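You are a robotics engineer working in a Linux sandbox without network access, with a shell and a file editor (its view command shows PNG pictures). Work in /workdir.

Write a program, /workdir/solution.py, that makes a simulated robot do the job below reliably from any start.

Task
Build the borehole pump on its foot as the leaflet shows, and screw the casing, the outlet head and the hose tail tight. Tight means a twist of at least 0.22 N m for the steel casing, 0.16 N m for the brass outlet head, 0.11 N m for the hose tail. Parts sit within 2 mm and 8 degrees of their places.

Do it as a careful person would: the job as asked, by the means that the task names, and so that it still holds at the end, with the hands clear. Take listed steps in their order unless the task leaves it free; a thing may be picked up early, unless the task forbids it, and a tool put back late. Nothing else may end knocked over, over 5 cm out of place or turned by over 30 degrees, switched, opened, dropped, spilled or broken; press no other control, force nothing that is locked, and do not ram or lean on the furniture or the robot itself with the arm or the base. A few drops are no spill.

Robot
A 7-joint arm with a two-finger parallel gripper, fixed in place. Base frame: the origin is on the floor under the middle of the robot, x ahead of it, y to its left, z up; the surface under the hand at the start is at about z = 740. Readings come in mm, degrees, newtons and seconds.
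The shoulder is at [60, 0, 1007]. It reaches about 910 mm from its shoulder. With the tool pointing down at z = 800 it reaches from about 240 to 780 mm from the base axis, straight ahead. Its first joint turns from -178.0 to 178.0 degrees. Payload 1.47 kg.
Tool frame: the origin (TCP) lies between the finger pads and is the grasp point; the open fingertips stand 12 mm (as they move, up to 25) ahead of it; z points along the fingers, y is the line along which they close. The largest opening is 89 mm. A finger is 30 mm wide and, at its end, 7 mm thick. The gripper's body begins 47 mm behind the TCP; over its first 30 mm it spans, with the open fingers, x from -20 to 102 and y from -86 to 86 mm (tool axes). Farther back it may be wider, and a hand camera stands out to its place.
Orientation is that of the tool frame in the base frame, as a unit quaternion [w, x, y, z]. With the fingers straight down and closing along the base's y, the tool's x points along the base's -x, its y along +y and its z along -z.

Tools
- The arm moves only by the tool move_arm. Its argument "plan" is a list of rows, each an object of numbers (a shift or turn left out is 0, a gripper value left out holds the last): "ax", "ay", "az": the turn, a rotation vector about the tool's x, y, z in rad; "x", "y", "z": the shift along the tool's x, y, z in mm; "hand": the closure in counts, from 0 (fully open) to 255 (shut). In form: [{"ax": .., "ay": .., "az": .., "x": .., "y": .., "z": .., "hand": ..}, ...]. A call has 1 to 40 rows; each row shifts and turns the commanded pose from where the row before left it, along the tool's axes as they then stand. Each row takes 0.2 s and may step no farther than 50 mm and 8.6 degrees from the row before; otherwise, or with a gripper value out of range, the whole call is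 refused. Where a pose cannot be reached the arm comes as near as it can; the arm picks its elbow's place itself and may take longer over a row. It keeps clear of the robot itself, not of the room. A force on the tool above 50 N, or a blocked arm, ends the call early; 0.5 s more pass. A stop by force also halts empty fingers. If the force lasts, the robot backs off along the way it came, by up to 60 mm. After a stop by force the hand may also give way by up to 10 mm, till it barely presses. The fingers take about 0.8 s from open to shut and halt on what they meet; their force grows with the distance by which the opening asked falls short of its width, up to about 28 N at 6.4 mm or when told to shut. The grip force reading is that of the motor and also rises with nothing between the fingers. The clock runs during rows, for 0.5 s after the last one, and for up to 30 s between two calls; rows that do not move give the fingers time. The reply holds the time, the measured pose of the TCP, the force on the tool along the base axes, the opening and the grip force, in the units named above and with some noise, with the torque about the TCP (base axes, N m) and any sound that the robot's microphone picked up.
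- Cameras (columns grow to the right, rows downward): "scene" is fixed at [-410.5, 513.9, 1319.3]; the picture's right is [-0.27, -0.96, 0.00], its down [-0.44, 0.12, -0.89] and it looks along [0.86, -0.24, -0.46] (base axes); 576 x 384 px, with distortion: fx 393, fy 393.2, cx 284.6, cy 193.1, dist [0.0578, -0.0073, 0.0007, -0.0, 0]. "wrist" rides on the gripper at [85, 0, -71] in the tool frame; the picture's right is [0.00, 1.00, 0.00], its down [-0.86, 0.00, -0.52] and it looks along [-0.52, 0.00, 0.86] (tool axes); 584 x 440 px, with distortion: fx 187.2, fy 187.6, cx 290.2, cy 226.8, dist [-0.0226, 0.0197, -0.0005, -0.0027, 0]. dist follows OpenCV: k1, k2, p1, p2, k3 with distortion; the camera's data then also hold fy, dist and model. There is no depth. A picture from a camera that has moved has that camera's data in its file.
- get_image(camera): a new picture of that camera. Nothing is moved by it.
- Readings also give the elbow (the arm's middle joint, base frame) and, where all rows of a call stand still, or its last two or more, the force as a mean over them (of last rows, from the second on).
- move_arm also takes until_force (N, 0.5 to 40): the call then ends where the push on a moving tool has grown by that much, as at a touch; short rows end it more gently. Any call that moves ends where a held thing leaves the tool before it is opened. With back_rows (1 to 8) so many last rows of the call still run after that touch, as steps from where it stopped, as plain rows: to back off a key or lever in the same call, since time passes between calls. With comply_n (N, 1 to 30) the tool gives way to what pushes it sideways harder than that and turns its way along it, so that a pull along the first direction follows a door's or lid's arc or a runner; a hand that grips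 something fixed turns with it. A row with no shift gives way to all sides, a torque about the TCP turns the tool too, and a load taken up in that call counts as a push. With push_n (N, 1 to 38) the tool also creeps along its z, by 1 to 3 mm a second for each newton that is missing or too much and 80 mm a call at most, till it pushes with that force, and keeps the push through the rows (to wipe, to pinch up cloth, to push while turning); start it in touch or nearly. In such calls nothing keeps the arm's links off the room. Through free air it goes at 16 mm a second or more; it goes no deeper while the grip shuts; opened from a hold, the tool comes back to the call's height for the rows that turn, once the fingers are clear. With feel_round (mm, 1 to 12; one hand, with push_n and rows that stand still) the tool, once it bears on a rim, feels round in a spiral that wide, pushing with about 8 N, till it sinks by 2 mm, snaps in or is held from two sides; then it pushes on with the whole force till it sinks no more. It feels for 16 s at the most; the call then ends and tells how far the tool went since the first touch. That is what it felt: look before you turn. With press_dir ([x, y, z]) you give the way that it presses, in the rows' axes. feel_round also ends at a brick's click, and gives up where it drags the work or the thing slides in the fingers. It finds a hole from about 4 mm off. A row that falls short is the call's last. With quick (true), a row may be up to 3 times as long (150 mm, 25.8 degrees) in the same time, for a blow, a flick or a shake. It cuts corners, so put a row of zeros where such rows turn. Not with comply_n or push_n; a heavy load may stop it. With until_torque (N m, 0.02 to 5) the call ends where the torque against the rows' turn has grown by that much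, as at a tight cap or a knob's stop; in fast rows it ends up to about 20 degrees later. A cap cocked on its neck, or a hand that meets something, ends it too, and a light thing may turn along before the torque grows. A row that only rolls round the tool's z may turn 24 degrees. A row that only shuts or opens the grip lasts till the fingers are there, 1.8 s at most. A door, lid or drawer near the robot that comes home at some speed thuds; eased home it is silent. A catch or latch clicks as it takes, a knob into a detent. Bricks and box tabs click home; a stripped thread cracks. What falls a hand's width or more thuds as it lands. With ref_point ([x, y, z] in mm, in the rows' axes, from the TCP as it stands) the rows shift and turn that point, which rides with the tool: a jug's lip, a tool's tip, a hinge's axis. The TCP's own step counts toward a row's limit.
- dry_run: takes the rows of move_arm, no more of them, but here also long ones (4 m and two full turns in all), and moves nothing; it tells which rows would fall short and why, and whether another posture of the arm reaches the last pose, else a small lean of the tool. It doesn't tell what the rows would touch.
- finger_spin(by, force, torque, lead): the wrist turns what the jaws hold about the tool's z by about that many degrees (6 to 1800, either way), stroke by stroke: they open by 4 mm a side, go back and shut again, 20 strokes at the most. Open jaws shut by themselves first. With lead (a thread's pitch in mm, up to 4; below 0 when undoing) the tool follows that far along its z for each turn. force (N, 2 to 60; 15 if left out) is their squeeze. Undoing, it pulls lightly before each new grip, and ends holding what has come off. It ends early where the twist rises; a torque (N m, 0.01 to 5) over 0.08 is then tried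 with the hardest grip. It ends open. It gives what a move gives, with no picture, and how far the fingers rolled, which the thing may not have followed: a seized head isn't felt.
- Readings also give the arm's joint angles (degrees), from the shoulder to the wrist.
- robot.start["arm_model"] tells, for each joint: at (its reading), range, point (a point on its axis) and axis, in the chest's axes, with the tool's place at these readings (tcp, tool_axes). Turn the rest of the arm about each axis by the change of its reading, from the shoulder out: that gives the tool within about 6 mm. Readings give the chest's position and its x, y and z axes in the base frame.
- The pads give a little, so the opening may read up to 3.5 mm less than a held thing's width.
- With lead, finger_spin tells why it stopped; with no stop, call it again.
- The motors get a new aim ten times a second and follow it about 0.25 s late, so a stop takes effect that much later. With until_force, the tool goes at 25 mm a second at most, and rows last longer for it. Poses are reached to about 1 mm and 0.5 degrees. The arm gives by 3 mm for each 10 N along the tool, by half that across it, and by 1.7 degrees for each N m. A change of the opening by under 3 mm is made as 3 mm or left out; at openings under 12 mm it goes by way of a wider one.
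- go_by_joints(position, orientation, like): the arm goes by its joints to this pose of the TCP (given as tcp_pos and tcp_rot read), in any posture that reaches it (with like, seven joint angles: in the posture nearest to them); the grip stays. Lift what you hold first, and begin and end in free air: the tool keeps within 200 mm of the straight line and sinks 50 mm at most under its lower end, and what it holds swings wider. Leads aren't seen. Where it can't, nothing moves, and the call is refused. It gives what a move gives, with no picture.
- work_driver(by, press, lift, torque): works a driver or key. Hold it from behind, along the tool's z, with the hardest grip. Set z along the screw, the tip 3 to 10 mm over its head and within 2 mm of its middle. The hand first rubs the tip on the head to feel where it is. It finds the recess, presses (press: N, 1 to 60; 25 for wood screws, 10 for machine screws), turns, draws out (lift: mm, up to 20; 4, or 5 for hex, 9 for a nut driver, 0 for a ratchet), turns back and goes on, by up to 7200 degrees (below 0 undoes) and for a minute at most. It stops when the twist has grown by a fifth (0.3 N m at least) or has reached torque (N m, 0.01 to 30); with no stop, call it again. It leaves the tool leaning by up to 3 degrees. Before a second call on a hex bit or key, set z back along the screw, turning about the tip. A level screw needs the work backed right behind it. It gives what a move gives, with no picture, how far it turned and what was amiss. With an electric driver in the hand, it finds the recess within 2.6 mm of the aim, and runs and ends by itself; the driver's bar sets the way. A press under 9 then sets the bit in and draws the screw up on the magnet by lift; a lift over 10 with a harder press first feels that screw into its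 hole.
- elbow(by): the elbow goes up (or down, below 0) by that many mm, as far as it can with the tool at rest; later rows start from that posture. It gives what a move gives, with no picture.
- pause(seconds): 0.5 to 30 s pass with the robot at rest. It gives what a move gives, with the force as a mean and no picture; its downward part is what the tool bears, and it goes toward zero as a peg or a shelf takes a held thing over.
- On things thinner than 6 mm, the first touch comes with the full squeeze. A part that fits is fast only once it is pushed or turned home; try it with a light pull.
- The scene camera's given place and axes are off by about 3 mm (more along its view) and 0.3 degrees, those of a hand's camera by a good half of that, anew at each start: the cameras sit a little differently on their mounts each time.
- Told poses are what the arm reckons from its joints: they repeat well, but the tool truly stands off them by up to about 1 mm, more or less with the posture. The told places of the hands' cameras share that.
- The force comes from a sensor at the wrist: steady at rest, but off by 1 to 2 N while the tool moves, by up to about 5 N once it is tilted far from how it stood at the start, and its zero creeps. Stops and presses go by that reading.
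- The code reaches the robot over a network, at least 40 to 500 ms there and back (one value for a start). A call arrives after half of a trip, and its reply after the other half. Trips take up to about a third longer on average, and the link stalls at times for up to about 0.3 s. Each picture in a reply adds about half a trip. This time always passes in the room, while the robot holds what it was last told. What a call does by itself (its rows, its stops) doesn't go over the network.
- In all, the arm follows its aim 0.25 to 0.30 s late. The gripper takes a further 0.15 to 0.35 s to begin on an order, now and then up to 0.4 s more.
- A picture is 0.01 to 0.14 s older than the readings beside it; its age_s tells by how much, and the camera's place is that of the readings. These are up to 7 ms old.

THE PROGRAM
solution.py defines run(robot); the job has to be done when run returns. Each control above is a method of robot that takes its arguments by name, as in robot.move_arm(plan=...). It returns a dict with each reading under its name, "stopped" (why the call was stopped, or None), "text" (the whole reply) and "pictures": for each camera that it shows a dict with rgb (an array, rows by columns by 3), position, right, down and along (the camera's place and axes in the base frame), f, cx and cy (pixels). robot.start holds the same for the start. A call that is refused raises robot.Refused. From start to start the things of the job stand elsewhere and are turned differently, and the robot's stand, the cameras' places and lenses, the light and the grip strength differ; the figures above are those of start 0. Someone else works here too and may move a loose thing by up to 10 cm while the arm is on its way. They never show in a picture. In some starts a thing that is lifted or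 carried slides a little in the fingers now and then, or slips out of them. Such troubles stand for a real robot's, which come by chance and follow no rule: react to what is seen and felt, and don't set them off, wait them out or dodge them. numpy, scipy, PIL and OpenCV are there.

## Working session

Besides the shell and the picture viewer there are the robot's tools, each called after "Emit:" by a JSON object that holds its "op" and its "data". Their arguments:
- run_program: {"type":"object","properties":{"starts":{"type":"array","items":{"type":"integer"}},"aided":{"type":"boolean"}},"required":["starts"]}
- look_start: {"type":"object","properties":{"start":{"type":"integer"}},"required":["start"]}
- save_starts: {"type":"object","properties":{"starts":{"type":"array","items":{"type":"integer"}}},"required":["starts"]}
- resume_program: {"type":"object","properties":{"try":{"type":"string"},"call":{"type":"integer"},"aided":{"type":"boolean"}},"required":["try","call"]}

Start 0 reads:
t: 0.0
tcp_pos: [293.5, 330.1, 1196.2]
tcp_rot: [0.0, 0.001, 1.0, -0.001]
force: [0.0, 0.0, 0.0]
wrist_torque: [0.0, 0.0, 0.0]
opening: 88.8
finger_force: 0.1
joint angles: [54.0, -9.0, 0.6, 88.4, 0.1, 100.6, -125.3]
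elbow: [63.2, 5.1, 1304.8]
chest position: [-0.1, -0.1, 1007.2]
chest axes: [[1.0, 0.0, 0.0], [0.0, 1.0, 0.0], [0.0, 0.0, 1.0]]
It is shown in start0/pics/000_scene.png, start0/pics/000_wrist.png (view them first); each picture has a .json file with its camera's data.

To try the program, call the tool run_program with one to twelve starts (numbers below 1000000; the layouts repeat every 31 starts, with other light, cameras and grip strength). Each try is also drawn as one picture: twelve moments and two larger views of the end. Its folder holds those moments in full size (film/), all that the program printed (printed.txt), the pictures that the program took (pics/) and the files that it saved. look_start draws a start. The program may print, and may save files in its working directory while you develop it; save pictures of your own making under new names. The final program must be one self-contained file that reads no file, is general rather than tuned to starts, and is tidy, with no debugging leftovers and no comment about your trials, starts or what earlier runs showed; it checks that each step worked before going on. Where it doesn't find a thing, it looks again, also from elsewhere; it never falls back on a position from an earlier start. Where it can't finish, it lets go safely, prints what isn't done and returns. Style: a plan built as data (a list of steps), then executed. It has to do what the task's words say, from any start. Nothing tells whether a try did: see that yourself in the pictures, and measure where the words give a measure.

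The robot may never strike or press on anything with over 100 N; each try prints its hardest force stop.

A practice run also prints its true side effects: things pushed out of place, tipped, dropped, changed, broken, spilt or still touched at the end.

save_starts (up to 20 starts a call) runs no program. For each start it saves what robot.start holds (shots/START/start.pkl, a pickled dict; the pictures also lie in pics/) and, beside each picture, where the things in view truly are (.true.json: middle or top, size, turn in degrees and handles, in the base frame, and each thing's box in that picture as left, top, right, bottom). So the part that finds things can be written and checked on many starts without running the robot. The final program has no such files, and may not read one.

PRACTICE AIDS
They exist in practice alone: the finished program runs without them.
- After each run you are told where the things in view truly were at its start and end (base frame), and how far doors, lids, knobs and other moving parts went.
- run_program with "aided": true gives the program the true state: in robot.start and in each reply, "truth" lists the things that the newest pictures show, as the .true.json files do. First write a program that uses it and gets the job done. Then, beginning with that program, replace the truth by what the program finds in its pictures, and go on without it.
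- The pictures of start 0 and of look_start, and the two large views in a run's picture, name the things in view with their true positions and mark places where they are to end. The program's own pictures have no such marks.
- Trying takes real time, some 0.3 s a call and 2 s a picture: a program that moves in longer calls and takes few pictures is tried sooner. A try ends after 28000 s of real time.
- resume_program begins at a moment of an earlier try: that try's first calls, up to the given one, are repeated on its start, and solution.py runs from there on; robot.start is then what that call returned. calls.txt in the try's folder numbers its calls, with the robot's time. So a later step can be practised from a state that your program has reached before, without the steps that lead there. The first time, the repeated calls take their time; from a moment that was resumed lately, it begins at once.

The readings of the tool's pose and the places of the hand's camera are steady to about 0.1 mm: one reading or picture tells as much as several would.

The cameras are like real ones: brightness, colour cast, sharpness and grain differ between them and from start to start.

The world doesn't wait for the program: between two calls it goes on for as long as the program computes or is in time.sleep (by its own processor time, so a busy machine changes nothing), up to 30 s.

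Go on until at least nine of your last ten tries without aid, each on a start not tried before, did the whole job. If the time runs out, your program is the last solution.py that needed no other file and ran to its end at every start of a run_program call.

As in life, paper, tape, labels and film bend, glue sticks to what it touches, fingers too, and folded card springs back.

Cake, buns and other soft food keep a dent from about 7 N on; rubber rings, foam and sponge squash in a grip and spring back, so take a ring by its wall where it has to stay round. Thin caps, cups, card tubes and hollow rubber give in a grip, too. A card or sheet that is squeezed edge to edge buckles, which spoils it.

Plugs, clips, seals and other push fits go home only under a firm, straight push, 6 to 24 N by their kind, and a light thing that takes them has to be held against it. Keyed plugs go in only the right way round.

```bash
cd /workdir; ls -laR . | head -50; cat start0/pics/*.json; nproc; free -g; python3 -c "import cv2, scipy, numpy; print(cv2.__version__, scipy.__version__, numpy.__version__)"; python3 --version
```

```text
.:
total 16
drwxr-xr-x  4 agent agent 4096 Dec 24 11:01 .
drwxr-xr-x 22 root  root  4096 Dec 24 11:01 ..
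drwxr-xr-x  2 agent agent 4096 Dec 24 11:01 pics
drwxr-xr-x  3 agent agent 4096 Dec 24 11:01 start0

./pics:
total 8
drwxr-xr-x 2 agent agent 4096 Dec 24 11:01 .
drwxr-xr-x 4 agent agent 4096 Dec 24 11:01 ..

./start0:
total 12
drwxr-xr-x 3 agent agent 4096 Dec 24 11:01 .
drwxr-xr-x 4 agent agent 4096 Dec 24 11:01 ..
drwxr-xr-x 2 agent agent 4096 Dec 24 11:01 pics

./start0/pics:
total 720
drwxr-xr-x 2 agent agent   4096 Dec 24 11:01 .
drwxr-xr-x 3 agent agent   4096 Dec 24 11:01 ..
-rw-r--r-- 1 agent agent    274 Jan  1  1970 000_scene.json
-rw-r--r-- 1 agent agent 347568 Jan  1  1970 000_scene.png
-rw-r--r-- 1 agent agent    274 Jan  1  1970 000_wrist.json
-rw-r--r-- 1 agent agent 368667 Jan  1  1970 000_wrist.png
{"position": [-410.5, 513.9, 1319.3], "right": [-0.2668, -0.9638, 0.0], "down": [-0.4403, 0.1219, -0.8895], "along": [0.8573, -0.2373, -0.4569], "f": 393.0, "cx": 284.6, "cy": 193.1, "fy": 393.2, "dist": [0.0578, -0.0073, 0.0007, -0.0, 0], "model": "radial", "age_s": 0.067}{"position": [208.8, 330.2, 1266.9], "right": [0.0003, 1.0, -0.0018], "down": [0.8559, 0.0007, 0.5172], "along": [0.5172, -0.0017, -0.8559], "f": 187.2, "cx": 290.2, "cy": 226.8, "fy": 187.6, "dist": [-0.0226, 0.0197, -0.0005, -0.0027, 0], "model": "radial", "age_s": 0.056}2
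               total        used        free      shared  buff/cache   available
Mem:               3           0           3           0           0           3
Swap:              0           0           0
4.12.0 1.16.1 2.3.5
Python 3.13.15
```

View /workdir/start0/pics/000_scene.png

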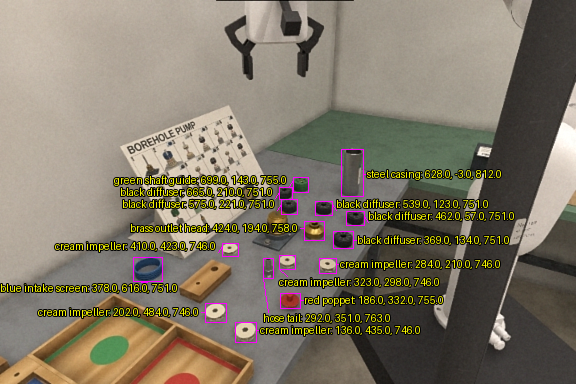

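View /workdir/start0/pics/000_wrist.png

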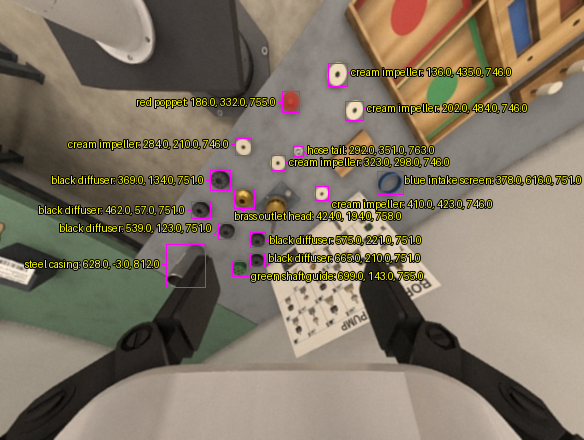

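Emit:
{"op": "save_starts", "data": {"starts": [0,1,2,3,4,5,6,7,8,9,10,11,12,13,14,15,16,17,18,19]}}

```text
shots/0: start.pkl, pics/000_scene.true.json, pics/000_wrist.true.json
shots/1: start.pkl, pics/000_scene.true.json, pics/000_wrist.true.json
shots/2: start.pkl, pics/000_scene.true.json, pics/000_wrist.true.json
shots/3: start.pkl, pics/000_scene.true.json, pics/000_wrist.true.json
shots/4: start.pkl, pics/000_scene.true.json, pics/000_wrist.true.json
shots/5: start.pkl, pics/000_scene.true.json, pics/000_wrist.true.json
shots/6: start.pkl, pics/000_scene.true.json, pics/000_wrist.true.json
shots/7: start.pkl, pics/000_scene.true.json, pics/000_wrist.true.json
shots/8: start.pkl, pics/000_scene.true.json, pics/000_wrist.true.json
shots/9: start.pkl, pics/000_scene.true.json, pics/000_wrist.true.json
shots/10: start.pkl, pics/000_scene.true.json, pics/000_wrist.true.json
shots/11: start.pkl, pics/000_scene.true.json, pics/000_wrist.true.json
shots/12: start.pkl, pics/000_scene.true.json, pics/000_wrist.true.json
shots/13: start.pkl, pics/000_scene.true.json, pics/000_wrist.true.json
shots/14: start.pkl, pics/000_scene.true.json, pics/000_wrist.true.json
shots/15: start.pkl, pics/000_scene.true.json, pics/000_wrist.true.json
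shots/16: start.pkl, pics/000_scene.true.json, pics/000_wrist.true.json
shots/17: start.pkl, pics/000_scene.true.json, pics/000_wrist.true.json
shots/18: start.pkl, pics/000_scene.true.json, pics/000_wrist.true.json
shots/19: start.pkl, pics/000_scene.true.json, pics/000_wrist.true.json
```

Emit:
{"op": "look_start", "data": {"start": 1}}

```text
t: 0.0
tcp_pos: [298.1, 117.8, 1198.4]
tcp_rot: [0.001, 0.0, 1.0, 0.0]
force: [0.0, 0.0, 0.0]
wrist_torque: [0.0, 0.0, 0.0]
opening: 88.8
finger_force: 0.1
joint angles: [62.9, -37.6, -19.3, 108.0, -12.3, 107.6, -136.4]
elbow: [11.9, -131.9, 1269.0]
chest position: [-0.1, -0.1, 1007.1]
chest axes: [[1.0, 0.0004, 0.0], [-0.0004, 1.0, 0.0], [0.0, 0.0, 1.0]]
pictures: runs/002_start1/pics/000_scene.png, runs/002_start1/pics/000_wrist.png
```

```bash
cd /workdir; ls -R shots/0; cat shots/0/pics/000_scene.true.json; echo; cat shots/0/pics/000_wrist.true.json; python3 -c "
import pickle
d=pickle.load(open('shots/0/start.pkl','rb'))
for k,v in d.items():
    if k=='pictures':
        for c,p in v.items(): print(c,{a:(b if a!='rgb' else b.shape) for a,b in p.items()})
    else: print(k,repr(v))
"
```

```text
shots/0:
pics
start.pkl

shots/0/pics:
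000_scene.json
000_scene.png
000_scene.true.json
000_wrist.json
000_wrist.png
000_wrist.true.json
{"time_s": 0.0, "things": [{"name": "blue intake screen", "centre": [378.0, 616.0, 751.0], "size": [60.0, 59.0, 22.0], "yaw": -134.0, "tilt": 0, "foot_top_z": [740.0, 762.0], "box": [133, 257, 162, 281]}, {"name": "cream impeller", "centre": [202.0, 484.0, 746.0], "size": [38.0, 39.0, 11.0], "yaw": 101.0, "tilt": 0, "foot_top_z": [740.0, 751.0], "box": [205, 303, 226, 322]}, {"name": "black diffuser", "centre": [575.0, 221.0, 751.0], "size": [49.0, 49.0, 22.0], "yaw": -35.0, "tilt": 0, "foot_top_z": [740.0, 762.0], "box": [281, 199, 297, 214]}, {"name": "cream impeller", "centre": [284.0, 210.0, 746.0], "size": [38.0, 39.0, 11.0], "yaw": 122.0, "tilt": 0, "foot_top_z": [740.0, 751.0], "box": [319, 258, 336, 273]}, {"name": "black diffuser", "centre": [462.0, 57.0, 751.0], "size": [49.0, 49.0, 22.0], "yaw": -15.0, "tilt": 0, "foot_top_z": [740.0, 762.0], "box": [346, 211, 364, 225]}, {"name": "cream impeller", "centre": [136.0, 435.0, 746.0], "size": [38.0, 39.0, 11.0], "yaw": -141.0, "tilt": 0, "foot_top_z": [740.0, 751.0], "box": [235, 322, 256, 342]}, {"name": "black diffuser", "centre": [369.0, 134.0, 751.0], "size": [49.0, 49.0, 22.0], "yaw": 161.0, "tilt": 0, "foot_top_z": [740.0, 762.0], "box": [333, 231, 353, 248]}, {"name": "cream impeller", "centre": [323.0, 298.0, 746.0], "size": [38.0, 39.0, 11.0], "yaw": 22.0, "tilt": 0, "foot_top_z": [740.0, 751.0], "box": [279, 255, 295, 269]}, {"name": "black diffuser", "centre": [539.0, 123.0, 751.0], "size": [49.0, 49.0, 22.0], "yaw": -67.0, "tilt": 0, "foot_top_z": [740.0, 762.0], "box": [315, 201, 332, 215]}, {"name": "cream impeller", "centre": [410.0, 423.0, 746.0], "size": [38.0, 39.0, 11.0], "yaw": -60.0, "tilt": 0, "foot_top_z":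 [740.0, 751.0], "box": [222, 243, 238, 256]}, {"name": "black diffuser", "centre": [665.0, 210.0, 751.0], "size": [49.0, 49.0, 22.0], "yaw": -48.0, "tilt": 0, "foot_top_z": [740.0, 762.0], "box": [279, 187, 292, 199]}, {"name": "green shaft guide", "centre": [699.0, 143.0, 755.0], "size": [49.0, 49.0, 30.0], "yaw": 118.0, "tilt": 0, "foot_top_z": [740.0, 770.0], "box": [293, 177, 308, 192]}, {"name": "red poppet", "centre": [186.0, 332.0, 755.0], "size": [40.0, 39.0, 30.0], "yaw": 1.0, "tilt": 0, "foot_top_z": [740.0, 770.0], "box": [280, 293, 300, 308]}, {"name": "steel casing", "centre": [628.0, -3.0, 812.0], "size": [55.0, 55.0, 144.0], "yaw": -3.0, "tilt": 0, "foot_top_z": [740.0, 884.0], "box": [341, 149, 363, 196]}, {"name": "brass outlet head", "centre": [424.0, 194.0, 758.0], "size": [55.0, 55.0, 36.0], "yaw": -146.0, "tilt": 0, "foot_top_z": [740.0, 775.0], "box": [304, 221, 324, 240]}, {"name": "hose tail", "centre": [292.0, 351.0, 763.0], "size": [22.0, 25.0, 46.0], "yaw": 134.0, "tilt": 0, "foot_top_z": [740.0, 786.0], "box": [263, 258, 273, 278]}]}
{"time_s": 0.0, "things": [{"name": "blue intake screen", "centre": [378.0, 616.0, 751.0], "size": [60.0, 59.0, 22.0], "yaw": -134.0, "tilt": 0, "foot_top_z": [740.0, 762.0], "box": [377, 171, 403, 194]}, {"name": "cream impeller", "centre": [202.0, 484.0, 746.0], "size": [38.0, 39.0, 11.0], "yaw": 101.0, "tilt": 0, "foot_top_z": [740.0, 751.0], "box": [345, 101, 363, 120]}, {"name": "black diffuser", "centre": [575.0, 221.0, 751.0], "size": [49.0, 49.0, 22.0], "yaw": -35.0, "tilt": 0, "foot_top_z": [740.0, 762.0], "box": [250, 232, 265, 247]}, {"name": "cream impeller", "centre": [284.0, 210.0, 746.0], "size": [38.0, 39.0, 11.0], "yaw": 122.0, "tilt": 0, "foot_top_z": [740.0, 751.0], "box": [235, 138, 251, 155]},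 {"name": "black diffuser", "centre": [462.0, 57.0, 751.0], "size": [49.0, 49.0, 22.0], "yaw": -15.0, "tilt": 0, "foot_top_z": [740.0, 762.0], "box": [191, 201, 210, 218]}, {"name": "cream impeller", "centre": [136.0, 435.0, 746.0], "size": [38.0, 39.0, 11.0], "yaw": -141.0, "tilt": 0, "foot_top_z": [740.0, 751.0], "box": [328, 63, 347, 86]}, {"name": "black diffuser", "centre": [369.0, 134.0, 751.0], "size": [49.0, 49.0, 22.0], "yaw": 161.0, "tilt": 0, "foot_top_z": [740.0, 762.0], "box": [210, 170, 230, 190]}, {"name": "cream impeller", "centre": [323.0, 298.0, 746.0], "size": [38.0, 39.0, 11.0], "yaw": 22.0, "tilt": 0, "foot_top_z": [740.0, 751.0], "box": [271, 155, 285, 170]}, {"name": "black diffuser", "centre": [539.0, 123.0, 751.0], "size": [49.0, 49.0, 22.0], "yaw": -67.0, "tilt": 0, "foot_top_z": [740.0, 762.0], "box": [218, 223, 235, 239]}, {"name": "cream impeller", "centre": [410.0, 423.0, 746.0], "size": [38.0, 39.0, 11.0], "yaw": -60.0, "tilt": 0, "foot_top_z": [740.0, 751.0], "box": [315, 186, 328, 200]}, {"name": "black diffuser", "centre": [665.0, 210.0, 751.0], "size": [49.0, 49.0, 22.0], "yaw": -48.0, "tilt": 0, "foot_top_z": [740.0, 762.0], "box": [250, 253, 264, 267]}, {"name": "green shaft guide", "centre": [699.0, 143.0, 755.0], "size": [49.0, 49.0, 30.0], "yaw": 118.0, "tilt": 0, "foot_top_z": [740.0, 770.0], "box": [232, 261, 247, 276]}, {"name": "red poppet", "centre": [186.0, 332.0, 755.0], "size": [40.0, 39.0, 30.0], "yaw": 1.0, "tilt": 0, "foot_top_z": [740.0, 770.0], "box": [282, 91, 299, 112]}, {"name": "steel casing", "centre": [628.0, -3.0, 812.0], "size": [55.0, 55.0, 144.0], "yaw": -3.0, "tilt": 0, "foot_top_z": [740.0, 884.0], "box": [166, 244, 205, 287]}, {"name": "brass outlet head", "centre": [424.0, 194.0, 758.0], "size": [55.0, 55.0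, 36.0], "yaw": -146.0, "tilt": 0, "foot_top_z": [740.0, 775.0], "box": [234, 189, 254, 208]}, {"name": "hose tail", "centre": [292.0, 351.0, 763.0], "size": [22.0, 25.0, 46.0], "yaw": 134.0, "tilt": 0, "foot_top_z": [740.0, 786.0], "box": [293, 146, 303, 156]}]}stopped None
text 't: 0.0\ntcp_pos: [293.5, 330.1, 1196.2]\ntcp_rot: [0.0, 0.001, 1.0, -0.001]\nforce: [0.0, 0.0, 0.0]\nwrist_torque: [0.0, 0.0, 0.0]\nopening: 88.8\nfinger_force: 0.1\njoint angles: [54.0, -9.0, 0.6, 88.4, 0.1, 100.6, -125.3]\nelbow: [63.2, 5.1, 1304.8]\nchest position: [-0.1, -0.1, 1007.2]\nchest axes: [[1.0, 0.0, 0.0], [0.0, 1.0, 0.0], [0.0, 0.0, 1.0]]'
t 0.0
tcp_pos [293.5, 330.1, 1196.2]
tcp_rot [0.0, 0.001, 1.0, -0.001]
force [0.0, 0.0, 0.0]
wrist_torque [0.0, 0.0, 0.0]
opening 88.8
finger_force 0.1
joint angles [54.0, -9.0, 0.6, 88.4, 0.1, 100.6, -125.3]
elbow [63.2, 5.1, 1304.8]
chest position [-0.1, -0.1, 1007.2]
chest axes [[1.0, 0.0, 0.0], [0.0, 1.0, 0.0], [0.0, 0.0, 1.0]]
scene {'position': array([-410.5,  513.9, 1319.3]), 'right': array([-0.2668, -0.9638,  0.    ]), 'down': array([-0.4403,  0.1219, -0.8895]), 'along': array([ 0.8573, -0.2373, -0.4569]), 'f': 393.0, 'cx': 284.6, 'cy': 193.1, 'fy': 393.2, 'dist': array([ 0.0578, -0.0073,  0.0007, -0.    ,  0.    ]), 'model': 'radial', 'age_s': 0.067, 'rgb': (384, 576, 3)}
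wrist {'position': array([ 208.8,  330.2, 1266.9]), 'right': array([ 3.0e-04,  1.0e+00, -1.8e-03]), 'down': array([8.559e-01, 7.000e-04, 5.172e-01]), 'along': array([ 0.5172, -0.0017, -0.8559]), 'f': 187.2, 'cx': 290.2, 'cy': 226.8, 'fy': 187.6, 'dist': array([-0.0226,  0.0197, -0.0005, -0.0027,  0.    ]), 'model': 'radial', 'age_s': 0.056, 'rgb': (440, 584, 3)}
arm_model {'at': [54.02, -8.97, 0.64, 88.45, 0.07, 100.61, -125.27], 'range': [[-175.0, 175.0], [-116.0, 118.0], [-175.0, 175.0], [-3.0, 181.0], [-175.0, 175.0], [-95.0, 178.0], [-175.0, 175.0]], 'point': [[60.0, 0.0, 0.0], [60.0, 0.0, 0.0], [33.2, -37.0, 289.4], [63.1, 5.3, 297.6], [249.6, 268.6, 436.4], [249.6, 268.6, 436.4], [293.5, 330.4, 339.2]], 'axis': [[0.0, 0.0, 1.0], [-0.8092, 0.5876, 0.0], [-0.0916, -0.1262, 0.9878], [-0.8156, 0.5786, -0.0017], [0.5686, 0.802, 0.1827], [-0.8157, 0.5784, -0.0005], [-0.0005, -0.0015, -1.0]], 'slides': [False, False, False, False, False, False, False], 'tcp': [293.5, 330.2, 189.4], 'tool_axes': [[-1.0, 0.0013, 0.0005], [0.0013, 1.0, -0.0015], [-0.0005, -0.0015, -1.0]]}
```

Emit:
{"op": "save_starts", "data": {"starts": [20,21,22,23,24,25,26,27,28,29,30]}}

```text
shots/20: start.pkl, pics/000_scene.true.json, pics/000_wrist.true.json
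shots/21: start.pkl, pics/000_scene.true.json, pics/000_wrist.true.json
shots/22: start.pkl, pics/000_scene.true.json, pics/000_wrist.true.json
shots/23: start.pkl, pics/000_scene.true.json, pics/000_wrist.true.json
shots/24: start.pkl, pics/000_scene.true.json, pics/000_wrist.true.json
shots/25: start.pkl, pics/000_scene.true.json, pics/000_wrist.true.json
shots/26: start.pkl, pics/000_scene.true.json, pics/000_wrist.true.json
shots/27: start.pkl, pics/000_scene.true.json, pics/000_wrist.true.json
shots/28: start.pkl, pics/000_scene.true.json, pics/000_wrist.true.json
shots/29: start.pkl, pics/000_scene.true.json, pics/000_wrist.true.json
shots/30: start.pkl, pics/000_scene.true.json, pics/000_wrist.true.json
```

View /workdir/runs/002_start1/pics/000_scene.png

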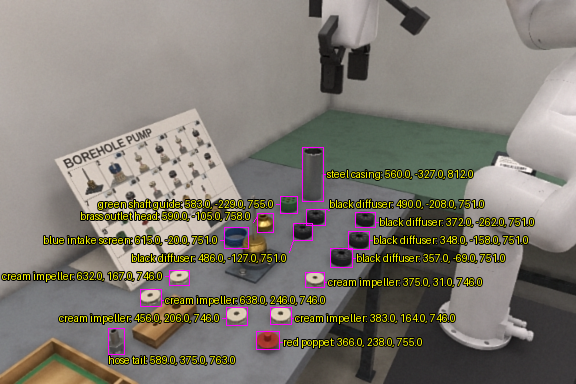

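```bash
cd /workdir; mkdir -p tmp; python3 -c "
import cv2, numpy as np
for s in (0,1):
  for c in ('scene','wrist'):
    im=cv2.imread(f'shots/{s}/pics/000_{c}.png')
    cv2.imwrite(f'tmp/s{s}_{c}.png',cv2.resize(im,None,fx=3,fy=3,interpolation=cv2.INTER_CUBIC))
for k in range(3):
  ims=[cv2.imread(f'shots/{s}/pics/000_scene.png') for s in range(k*12,min(31,k*12+12))]
  while len(ims)<12: ims.append(ims[0]*0)
  cv2.imwrite(f'tmp/all_scene{k}.png',np.vstack([np.hstack(ims[i*3:i*3+3]) for i in range(4)]))
  ims=[cv2.imread(f'shots/{s}/pics/000_wrist.png') for s in range(k*12,min(31,k*12+12))]
  while len(ims)<12: ims.append(ims[0]*0)
  cv2.imwrite(f'tmp/all_wrist{k}.png',np.vstack([np.hstack(ims[i*3:i*3+3]) for i in range(4)]))
"
```

```text
(no output)
```

View /workdir/tmp/s1_scene.png

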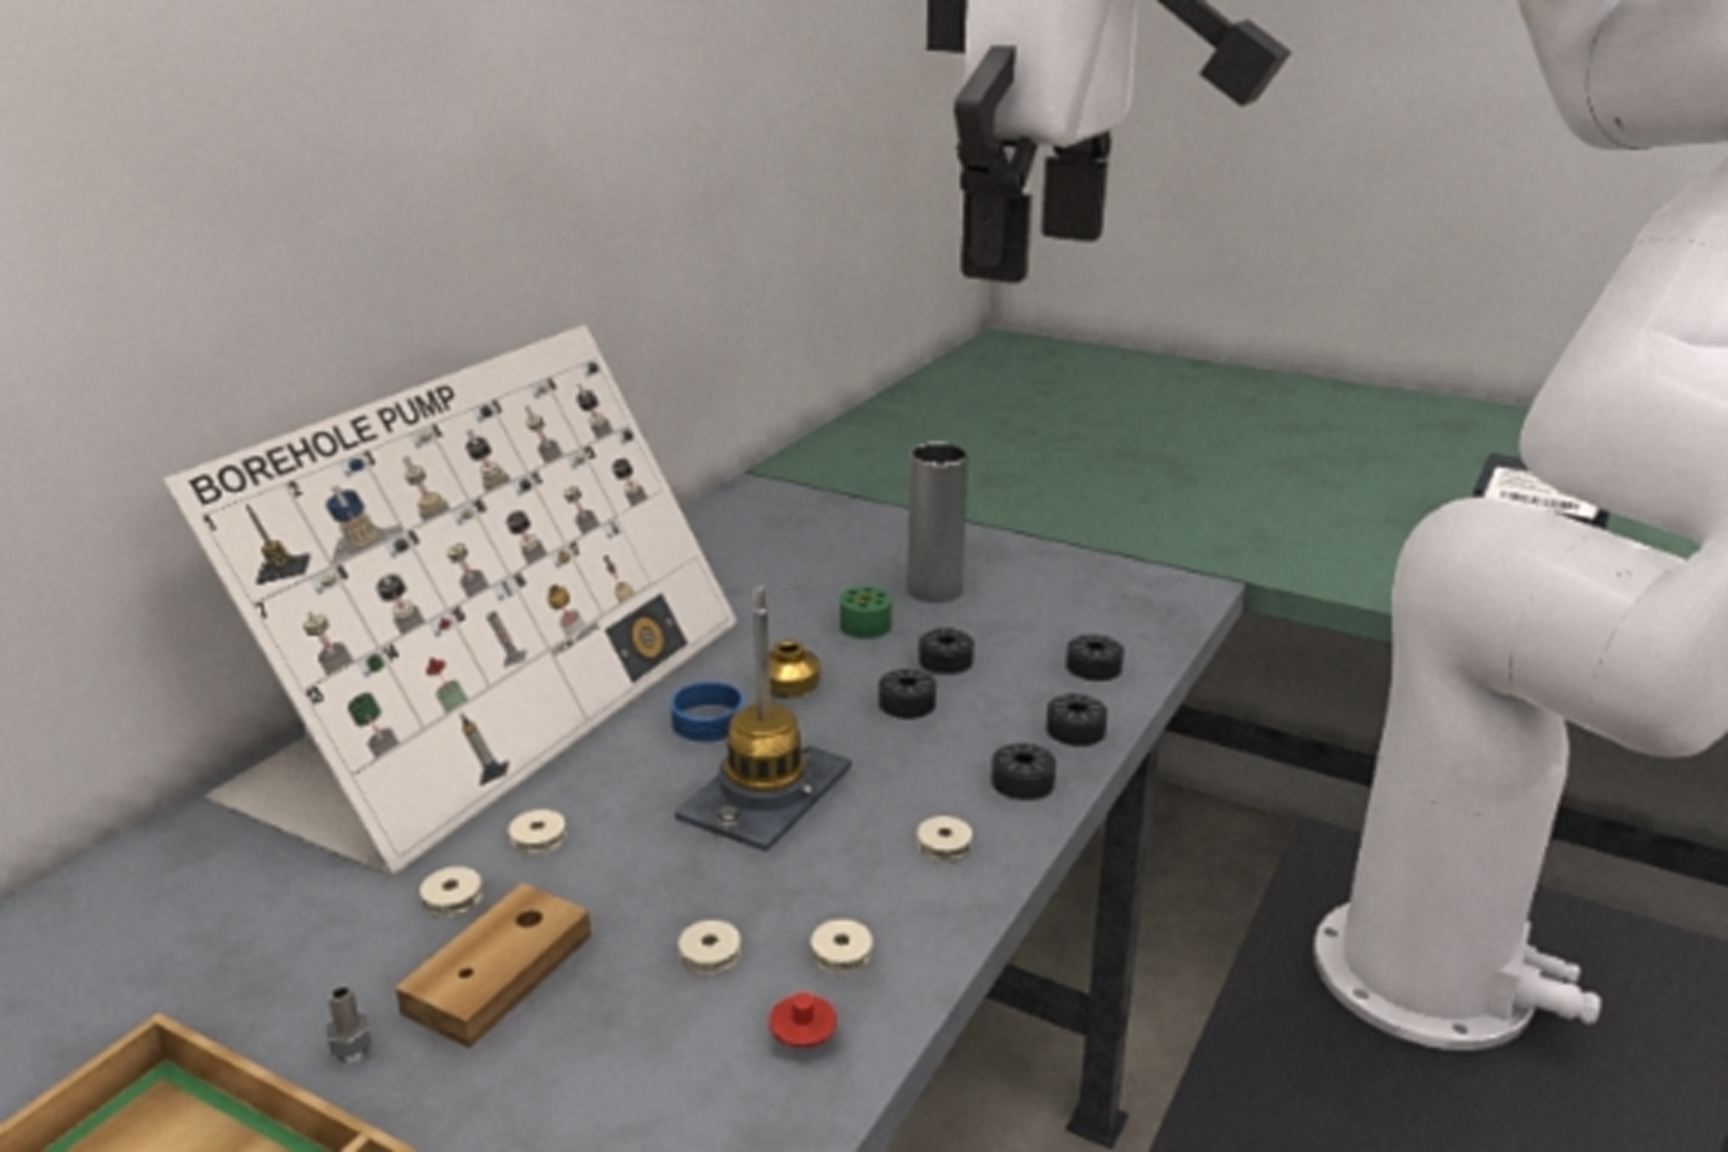

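View /workdir/tmp/all_scene0.png

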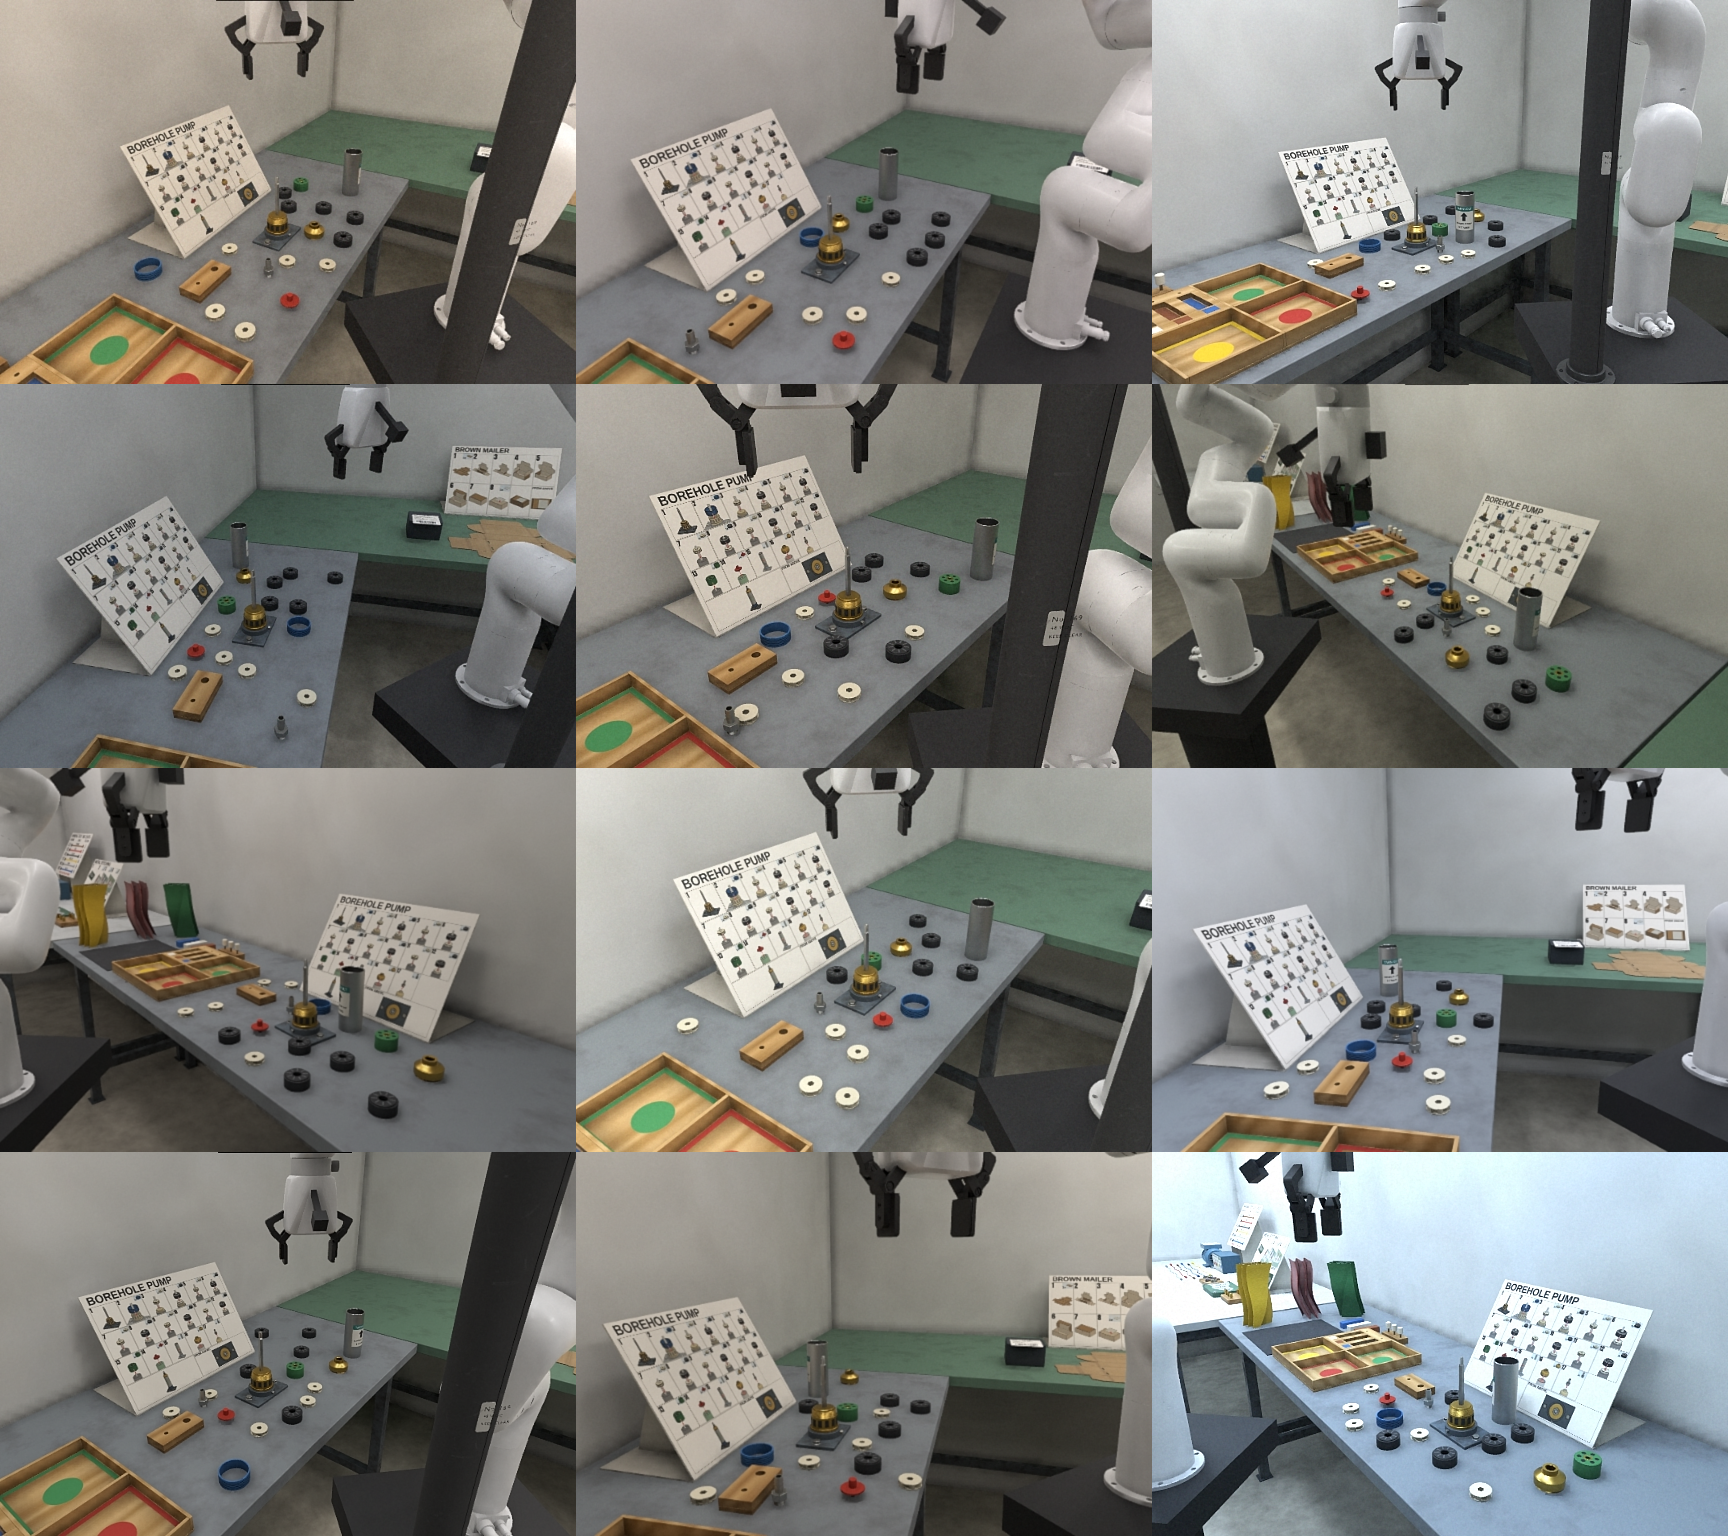

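```bash
cd /workdir; cat > tmp/stats.py <<'E'
import json,pickle,numpy as np
from collections import Counter
for s in range(31):
    d=pickle.load(open(f'shots/{s}/start.pkl','rb'))
    T={}
    for c in('scene','wrist'):
        for t in json.load(open(f'shots/{s}/pics/000_{c}.true.json'))['things']:
            T[(t['name'],tuple(t['centre']))]=t
    P=np.array([t['centre'] for t in T.values()])
    r=np.hypot(P[:,0]-60,P[:,1])
    D=np.linalg.norm(P[:,None,:2]-P[None,:,:2],axis=2)+np.eye(len(P))*1e3
    w=d['pictures']['wrist']
    print(s,len(T),'z',set(t['foot_top_z'][0] for t in T.values()),'tilt',set(t['tilt'] for t in T.values()),'tcp',d['tcp_pos'],d['tcp_rot'],'r %.0f %.0f'%(r.min(),r.max()),'x',P[:,0].min(),P[:,0].max(),'y',P[:,1].min(),P[:,1].max(),'mind %.0f'%D.min(),'f',w['f'],w['rgb'].shape,d['chest position'], set(k for t in T.values() for k in t)-{'name','centre','size','yaw','tilt','foot_top_z','box'})
E
python3 tmp/stats.py
```

```text
0 16 z {740.0} tilt {0} tcp [293.5, 330.1, 1196.2] [0.0, 0.001, 1.0, -0.001] r 307 693 x 136.0 699.0 y -3.0 616.0 mind 61 f 187.2 (440, 584, 3) [-0.1, -0.1, 1007.2] set()
1 16 z {740.0} tilt {0} tcp [298.1, 117.8, 1198.4] [0.001, 0.0, 1.0, 0.0] r 305 648 x 348.0 638.0 y -327.0 375.0 mind 76 f 187.2 (440, 584, 3) [-0.1, -0.1, 1007.1] set()
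2 16 z {740.0} tilt {0} tcp [221.9, 406.7, 1155.9] [0.0, 0.0, 1.0, 0.0] r 480 870 x 224.0 894.0 y 139.0 661.0 mind 72 f 187.2 (440, 584, 3) [0.1, -0.1, 1007.1] set()
3 16 z {740.0} tilt {0} tcp [370.6, 127.1, 1142.7] [0.0, 0.0, 1.0, 0.0] r 381 796 x 173.0 832.0 y -9.0 542.0 mind 68 f 187.2 (440, 584, 3) [-0.1, -0.0, 1006.8] set()
4 16 z {740.0} tilt {0} tcp [20.5, 358.7, 1193.1] [0.0, 0.0, 1.0, 0.0] r 331 691 x 156.0 721.0 y -53.0 494.0 mind 34 f 187.2 (440, 584, 3) [0.0, -0.0, 1007.0] set()
5 16 z {740.0} tilt {0} tcp [388.5, -49.0, 1117.8] [0.0, 0.0, 1.0, 0.0] r 385 706 x 296.0 765.0 y -84.0 461.0 mind 77 f 187.2 (440, 584, 3) [-0.0, 0.1, 1007.1] set()
6 16 z {740.0} tilt {0} tcp [386.7, -57.3, 1157.6] [0.0, 0.003, 1.0, 0.002] r 428 779 x 286.0 828.0 y 11.0 603.0 mind 74 f 187.2 (440, 584, 3) [0.0, 0.0, 1007.1] set()
7 16 z {740.0} tilt {0} tcp [238.3, 396.8, 1164.0] [0.0, 0.0, 1.0, 0.0] r 417 798 x 150.0 781.0 y 57.0 725.0 mind 67 f 187.2 (440, 584, 3) [-0.1, -0.0, 1007.0] set()
8 16 z {740.0} tilt {0} tcp [89.5, 360.3, 1170.6] [0.0, 0.0, 1.0, 0.0] r 470 805 x 261.0 814.0 y 124.0 696.0 mind 71 f 187.2 (440, 584, 3) [0.0, 0.1, 1006.9] set()
9 16 z {740.0} tilt {0} tcp [392.6, 229.2, 1116.0] [0.001, 0.0, 1.0, -0.001] r 400 833 x 187.0 839.0 y 28.0 547.0 mind 41 f 187.2 (440, 584, 3) [-0.1, 0.1, 1007.0] set()
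10 16 z {740.0} tilt {0} tcp [75.5, 454.6, 1155.1] [0.0, 0.0, 1.0, 0.0] r 385 786 x 265.0 837.0 y 92.0 632.0 mind 82 f 187.2 (440, 584, 3) [-0.1, 0.1, 1007.1] set()
11 16 z {740.0} tilt {0} tcp [391.4, 15.4, 1181.9] [0.001, -0.001, 1.0, -0.001] r 357 781 x 317.0 833.0 y 13.0 399.0 mind 68 f 187.2 (440, 584, 3) [0.1, 0.1, 1007.0] set()
12 16 z {740.0} tilt {0} tcp [320.2, -14.9, 1189.4] [0.0, 0.0, 1.0, 0.0] r 357 685 x 204.0 729.0 y 38.0 491.0 mind 68 f 187.2 (440, 584, 3) [-0.1, 0.1, 1006.8] set()
13 16 z {740.0} tilt {0} tcp [349.5, 304.1, 1120.8] [0.001, 0.002, 1.0, 0.001] r 385 826 x 138.0 862.0 y 110.0 614.0 mind 45 f 187.2 (440, 584, 3) [0.1, -0.2, 1007.0] set()
14 16 z {740.0} tilt {0} tcp [377.9, 120.4, 1121.6] [0.0, 0.0, 1.0, 0.0] r 431 811 x 221.0 847.0 y 86.0 656.0 mind 72 f 187.2 (440, 584, 3) [-0.1, -0.1, 1006.8] set()
15 16 z {740.0} tilt {0, 180} tcp [393.9, 214.0, 1198.8] [0.0, 0.001, 1.0, -0.001] r 371 732 x 189.0 746.0 y 142.0 688.0 mind 69 f 187.2 (440, 584, 3) [-0.0, -0.1, 1007.2] set()
16 16 z {740.0} tilt {0} tcp [384.0, -15.3, 1115.9] [0.0, 0.0, 1.0, 0.0] r 316 832 x 179.0 862.0 y -54.0 612.0 mind 87 f 187.2 (440, 584, 3) [0.0, -0.1, 1007.0] set()
17 16 z {740.0} tilt {0} tcp [378.7, 266.1, 1194.8] [0.0, 0.0, 1.0, -0.001] r 423 888 x 210.0 899.0 y 35.0 660.0 mind 71 f 187.2 (440, 584, 3) [-0.1, -0.1, 1007.0] set()
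18 16 z {740.0, 734.0} tilt {0, 90} tcp [391.9, 263.5, 1127.4] [0.0, 0.0, 1.0, -0.001] r 320 825 x 224.0 838.0 y -14.0 535.0 mind 32 f 187.2 (440, 584, 3) [-0.0, -0.0, 1007.1] set()
19 16 z {740.0} tilt {0} tcp [319.7, -21.2, 1202.6] [0.0, -0.001, 1.0, -0.001] r 357 775 x 313.0 833.0 y 7.0 547.0 mind 82 f 187.2 (440, 584, 3) [0.1, -0.0, 1007.1] set()
20 16 z {728.0, 740.0} tilt {0, 57} tcp [389.4, -39.6, 1127.1] [0.001, 0.0, 1.0, 0.002] r 321 783 x 339.0 738.0 y -566.0 149.0 mind 32 f 187.2 (440, 584, 3) [-0.1, -0.2, 1007.1] set()
21 16 z {740.0} tilt {0} tcp [132.9, 482.0, 1140.4] [0.0, 0.0, 1.0, 0.0] r 387 759 x 239.0 796.0 y 29.0 668.0 mind 65 f 187.2 (440, 584, 3) [0.0, -0.1, 1006.8] set()
22 16 z {740.0} tilt {0} tcp [108.5, 366.3, 1129.2] [0.0, 0.0, 1.0, 0.0] r 355 824 x 239.0 882.0 y -85.0 521.0 mind 79 f 187.2 (440, 584, 3) [0.0, 0.1, 1007.0] set()
23 16 z {740.0} tilt {0} tcp [397.2, -99.9, 1145.1] [0.0, 0.0, 1.0, 0.0] r 367 715 x 387.0 771.0 y -232.0 536.0 mind 79 f 187.2 (440, 584, 3) [-0.1, 0.2, 1007.0] set()
24 16 z {740.0} tilt {0} tcp [373.3, -117.8, 1143.5] [0.0, -0.001, 1.0, 0.0] r 393 882 x 321.0 913.0 y -34.0 512.0 mind 68 f 187.2 (440, 584, 3) [-0.1, -0.1, 1006.9] set()
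25 16 z {740.0} tilt {0} tcp [471.5, 250.5, 1095.3] [0.0, -0.001, 1.0, 0.001] r 364 710 x 255.0 752.0 y -42.0 560.0 mind 83 f 187.2 (440, 584, 3) [0.1, 0.1, 1007.0] set()
26 16 z {740.0} tilt {0} tcp [355.8, -36.4, 1183.7] [-0.001, 0.0, 1.0, 0.0] r 363 728 x 169.0 763.0 y 68.0 460.0 mind 76 f 187.2 (440, 584, 3) [-0.1, 0.1, 1006.8] set()
27 16 z {740.0} tilt {0} tcp [388.8, -67.4, 1174.6] [0.0, -0.001, 1.0, -0.002] r 334 732 x 376.0 755.0 y -231.0 419.0 mind 73 f 187.2 (440, 584, 3) [0.0, -0.0, 1007.0] set()
28 16 z {740.0, 751.0} tilt {0} tcp [463.0, 240.3, 1123.5] [0.0, 0.0, 1.0, 0.0] r 395 849 x 455.0 766.0 y -472.0 212.0 mind 11 f 187.2 (440, 584, 3) [-0.1, 0.0, 1006.9] set()
29 16 z {740.0} tilt {0} tcp [290.0, -265.5, 1166.1] [0.001, -0.001, 1.0, 0.0] r 418 757 x 470.0 804.0 y -382.0 207.0 mind 72 f 187.2 (440, 584, 3) [-0.1, 0.0, 1007.0] set()
30 16 z {740.0} tilt {0} tcp [361.4, 209.2, 1107.7] [0.0, -0.001, 1.0, 0.0] r 340 828 x 305.0 865.0 y -39.0 642.0 mind 76 f 187.2 (440, 584, 3) [0.0, -0.0, 1007.0] set()
```

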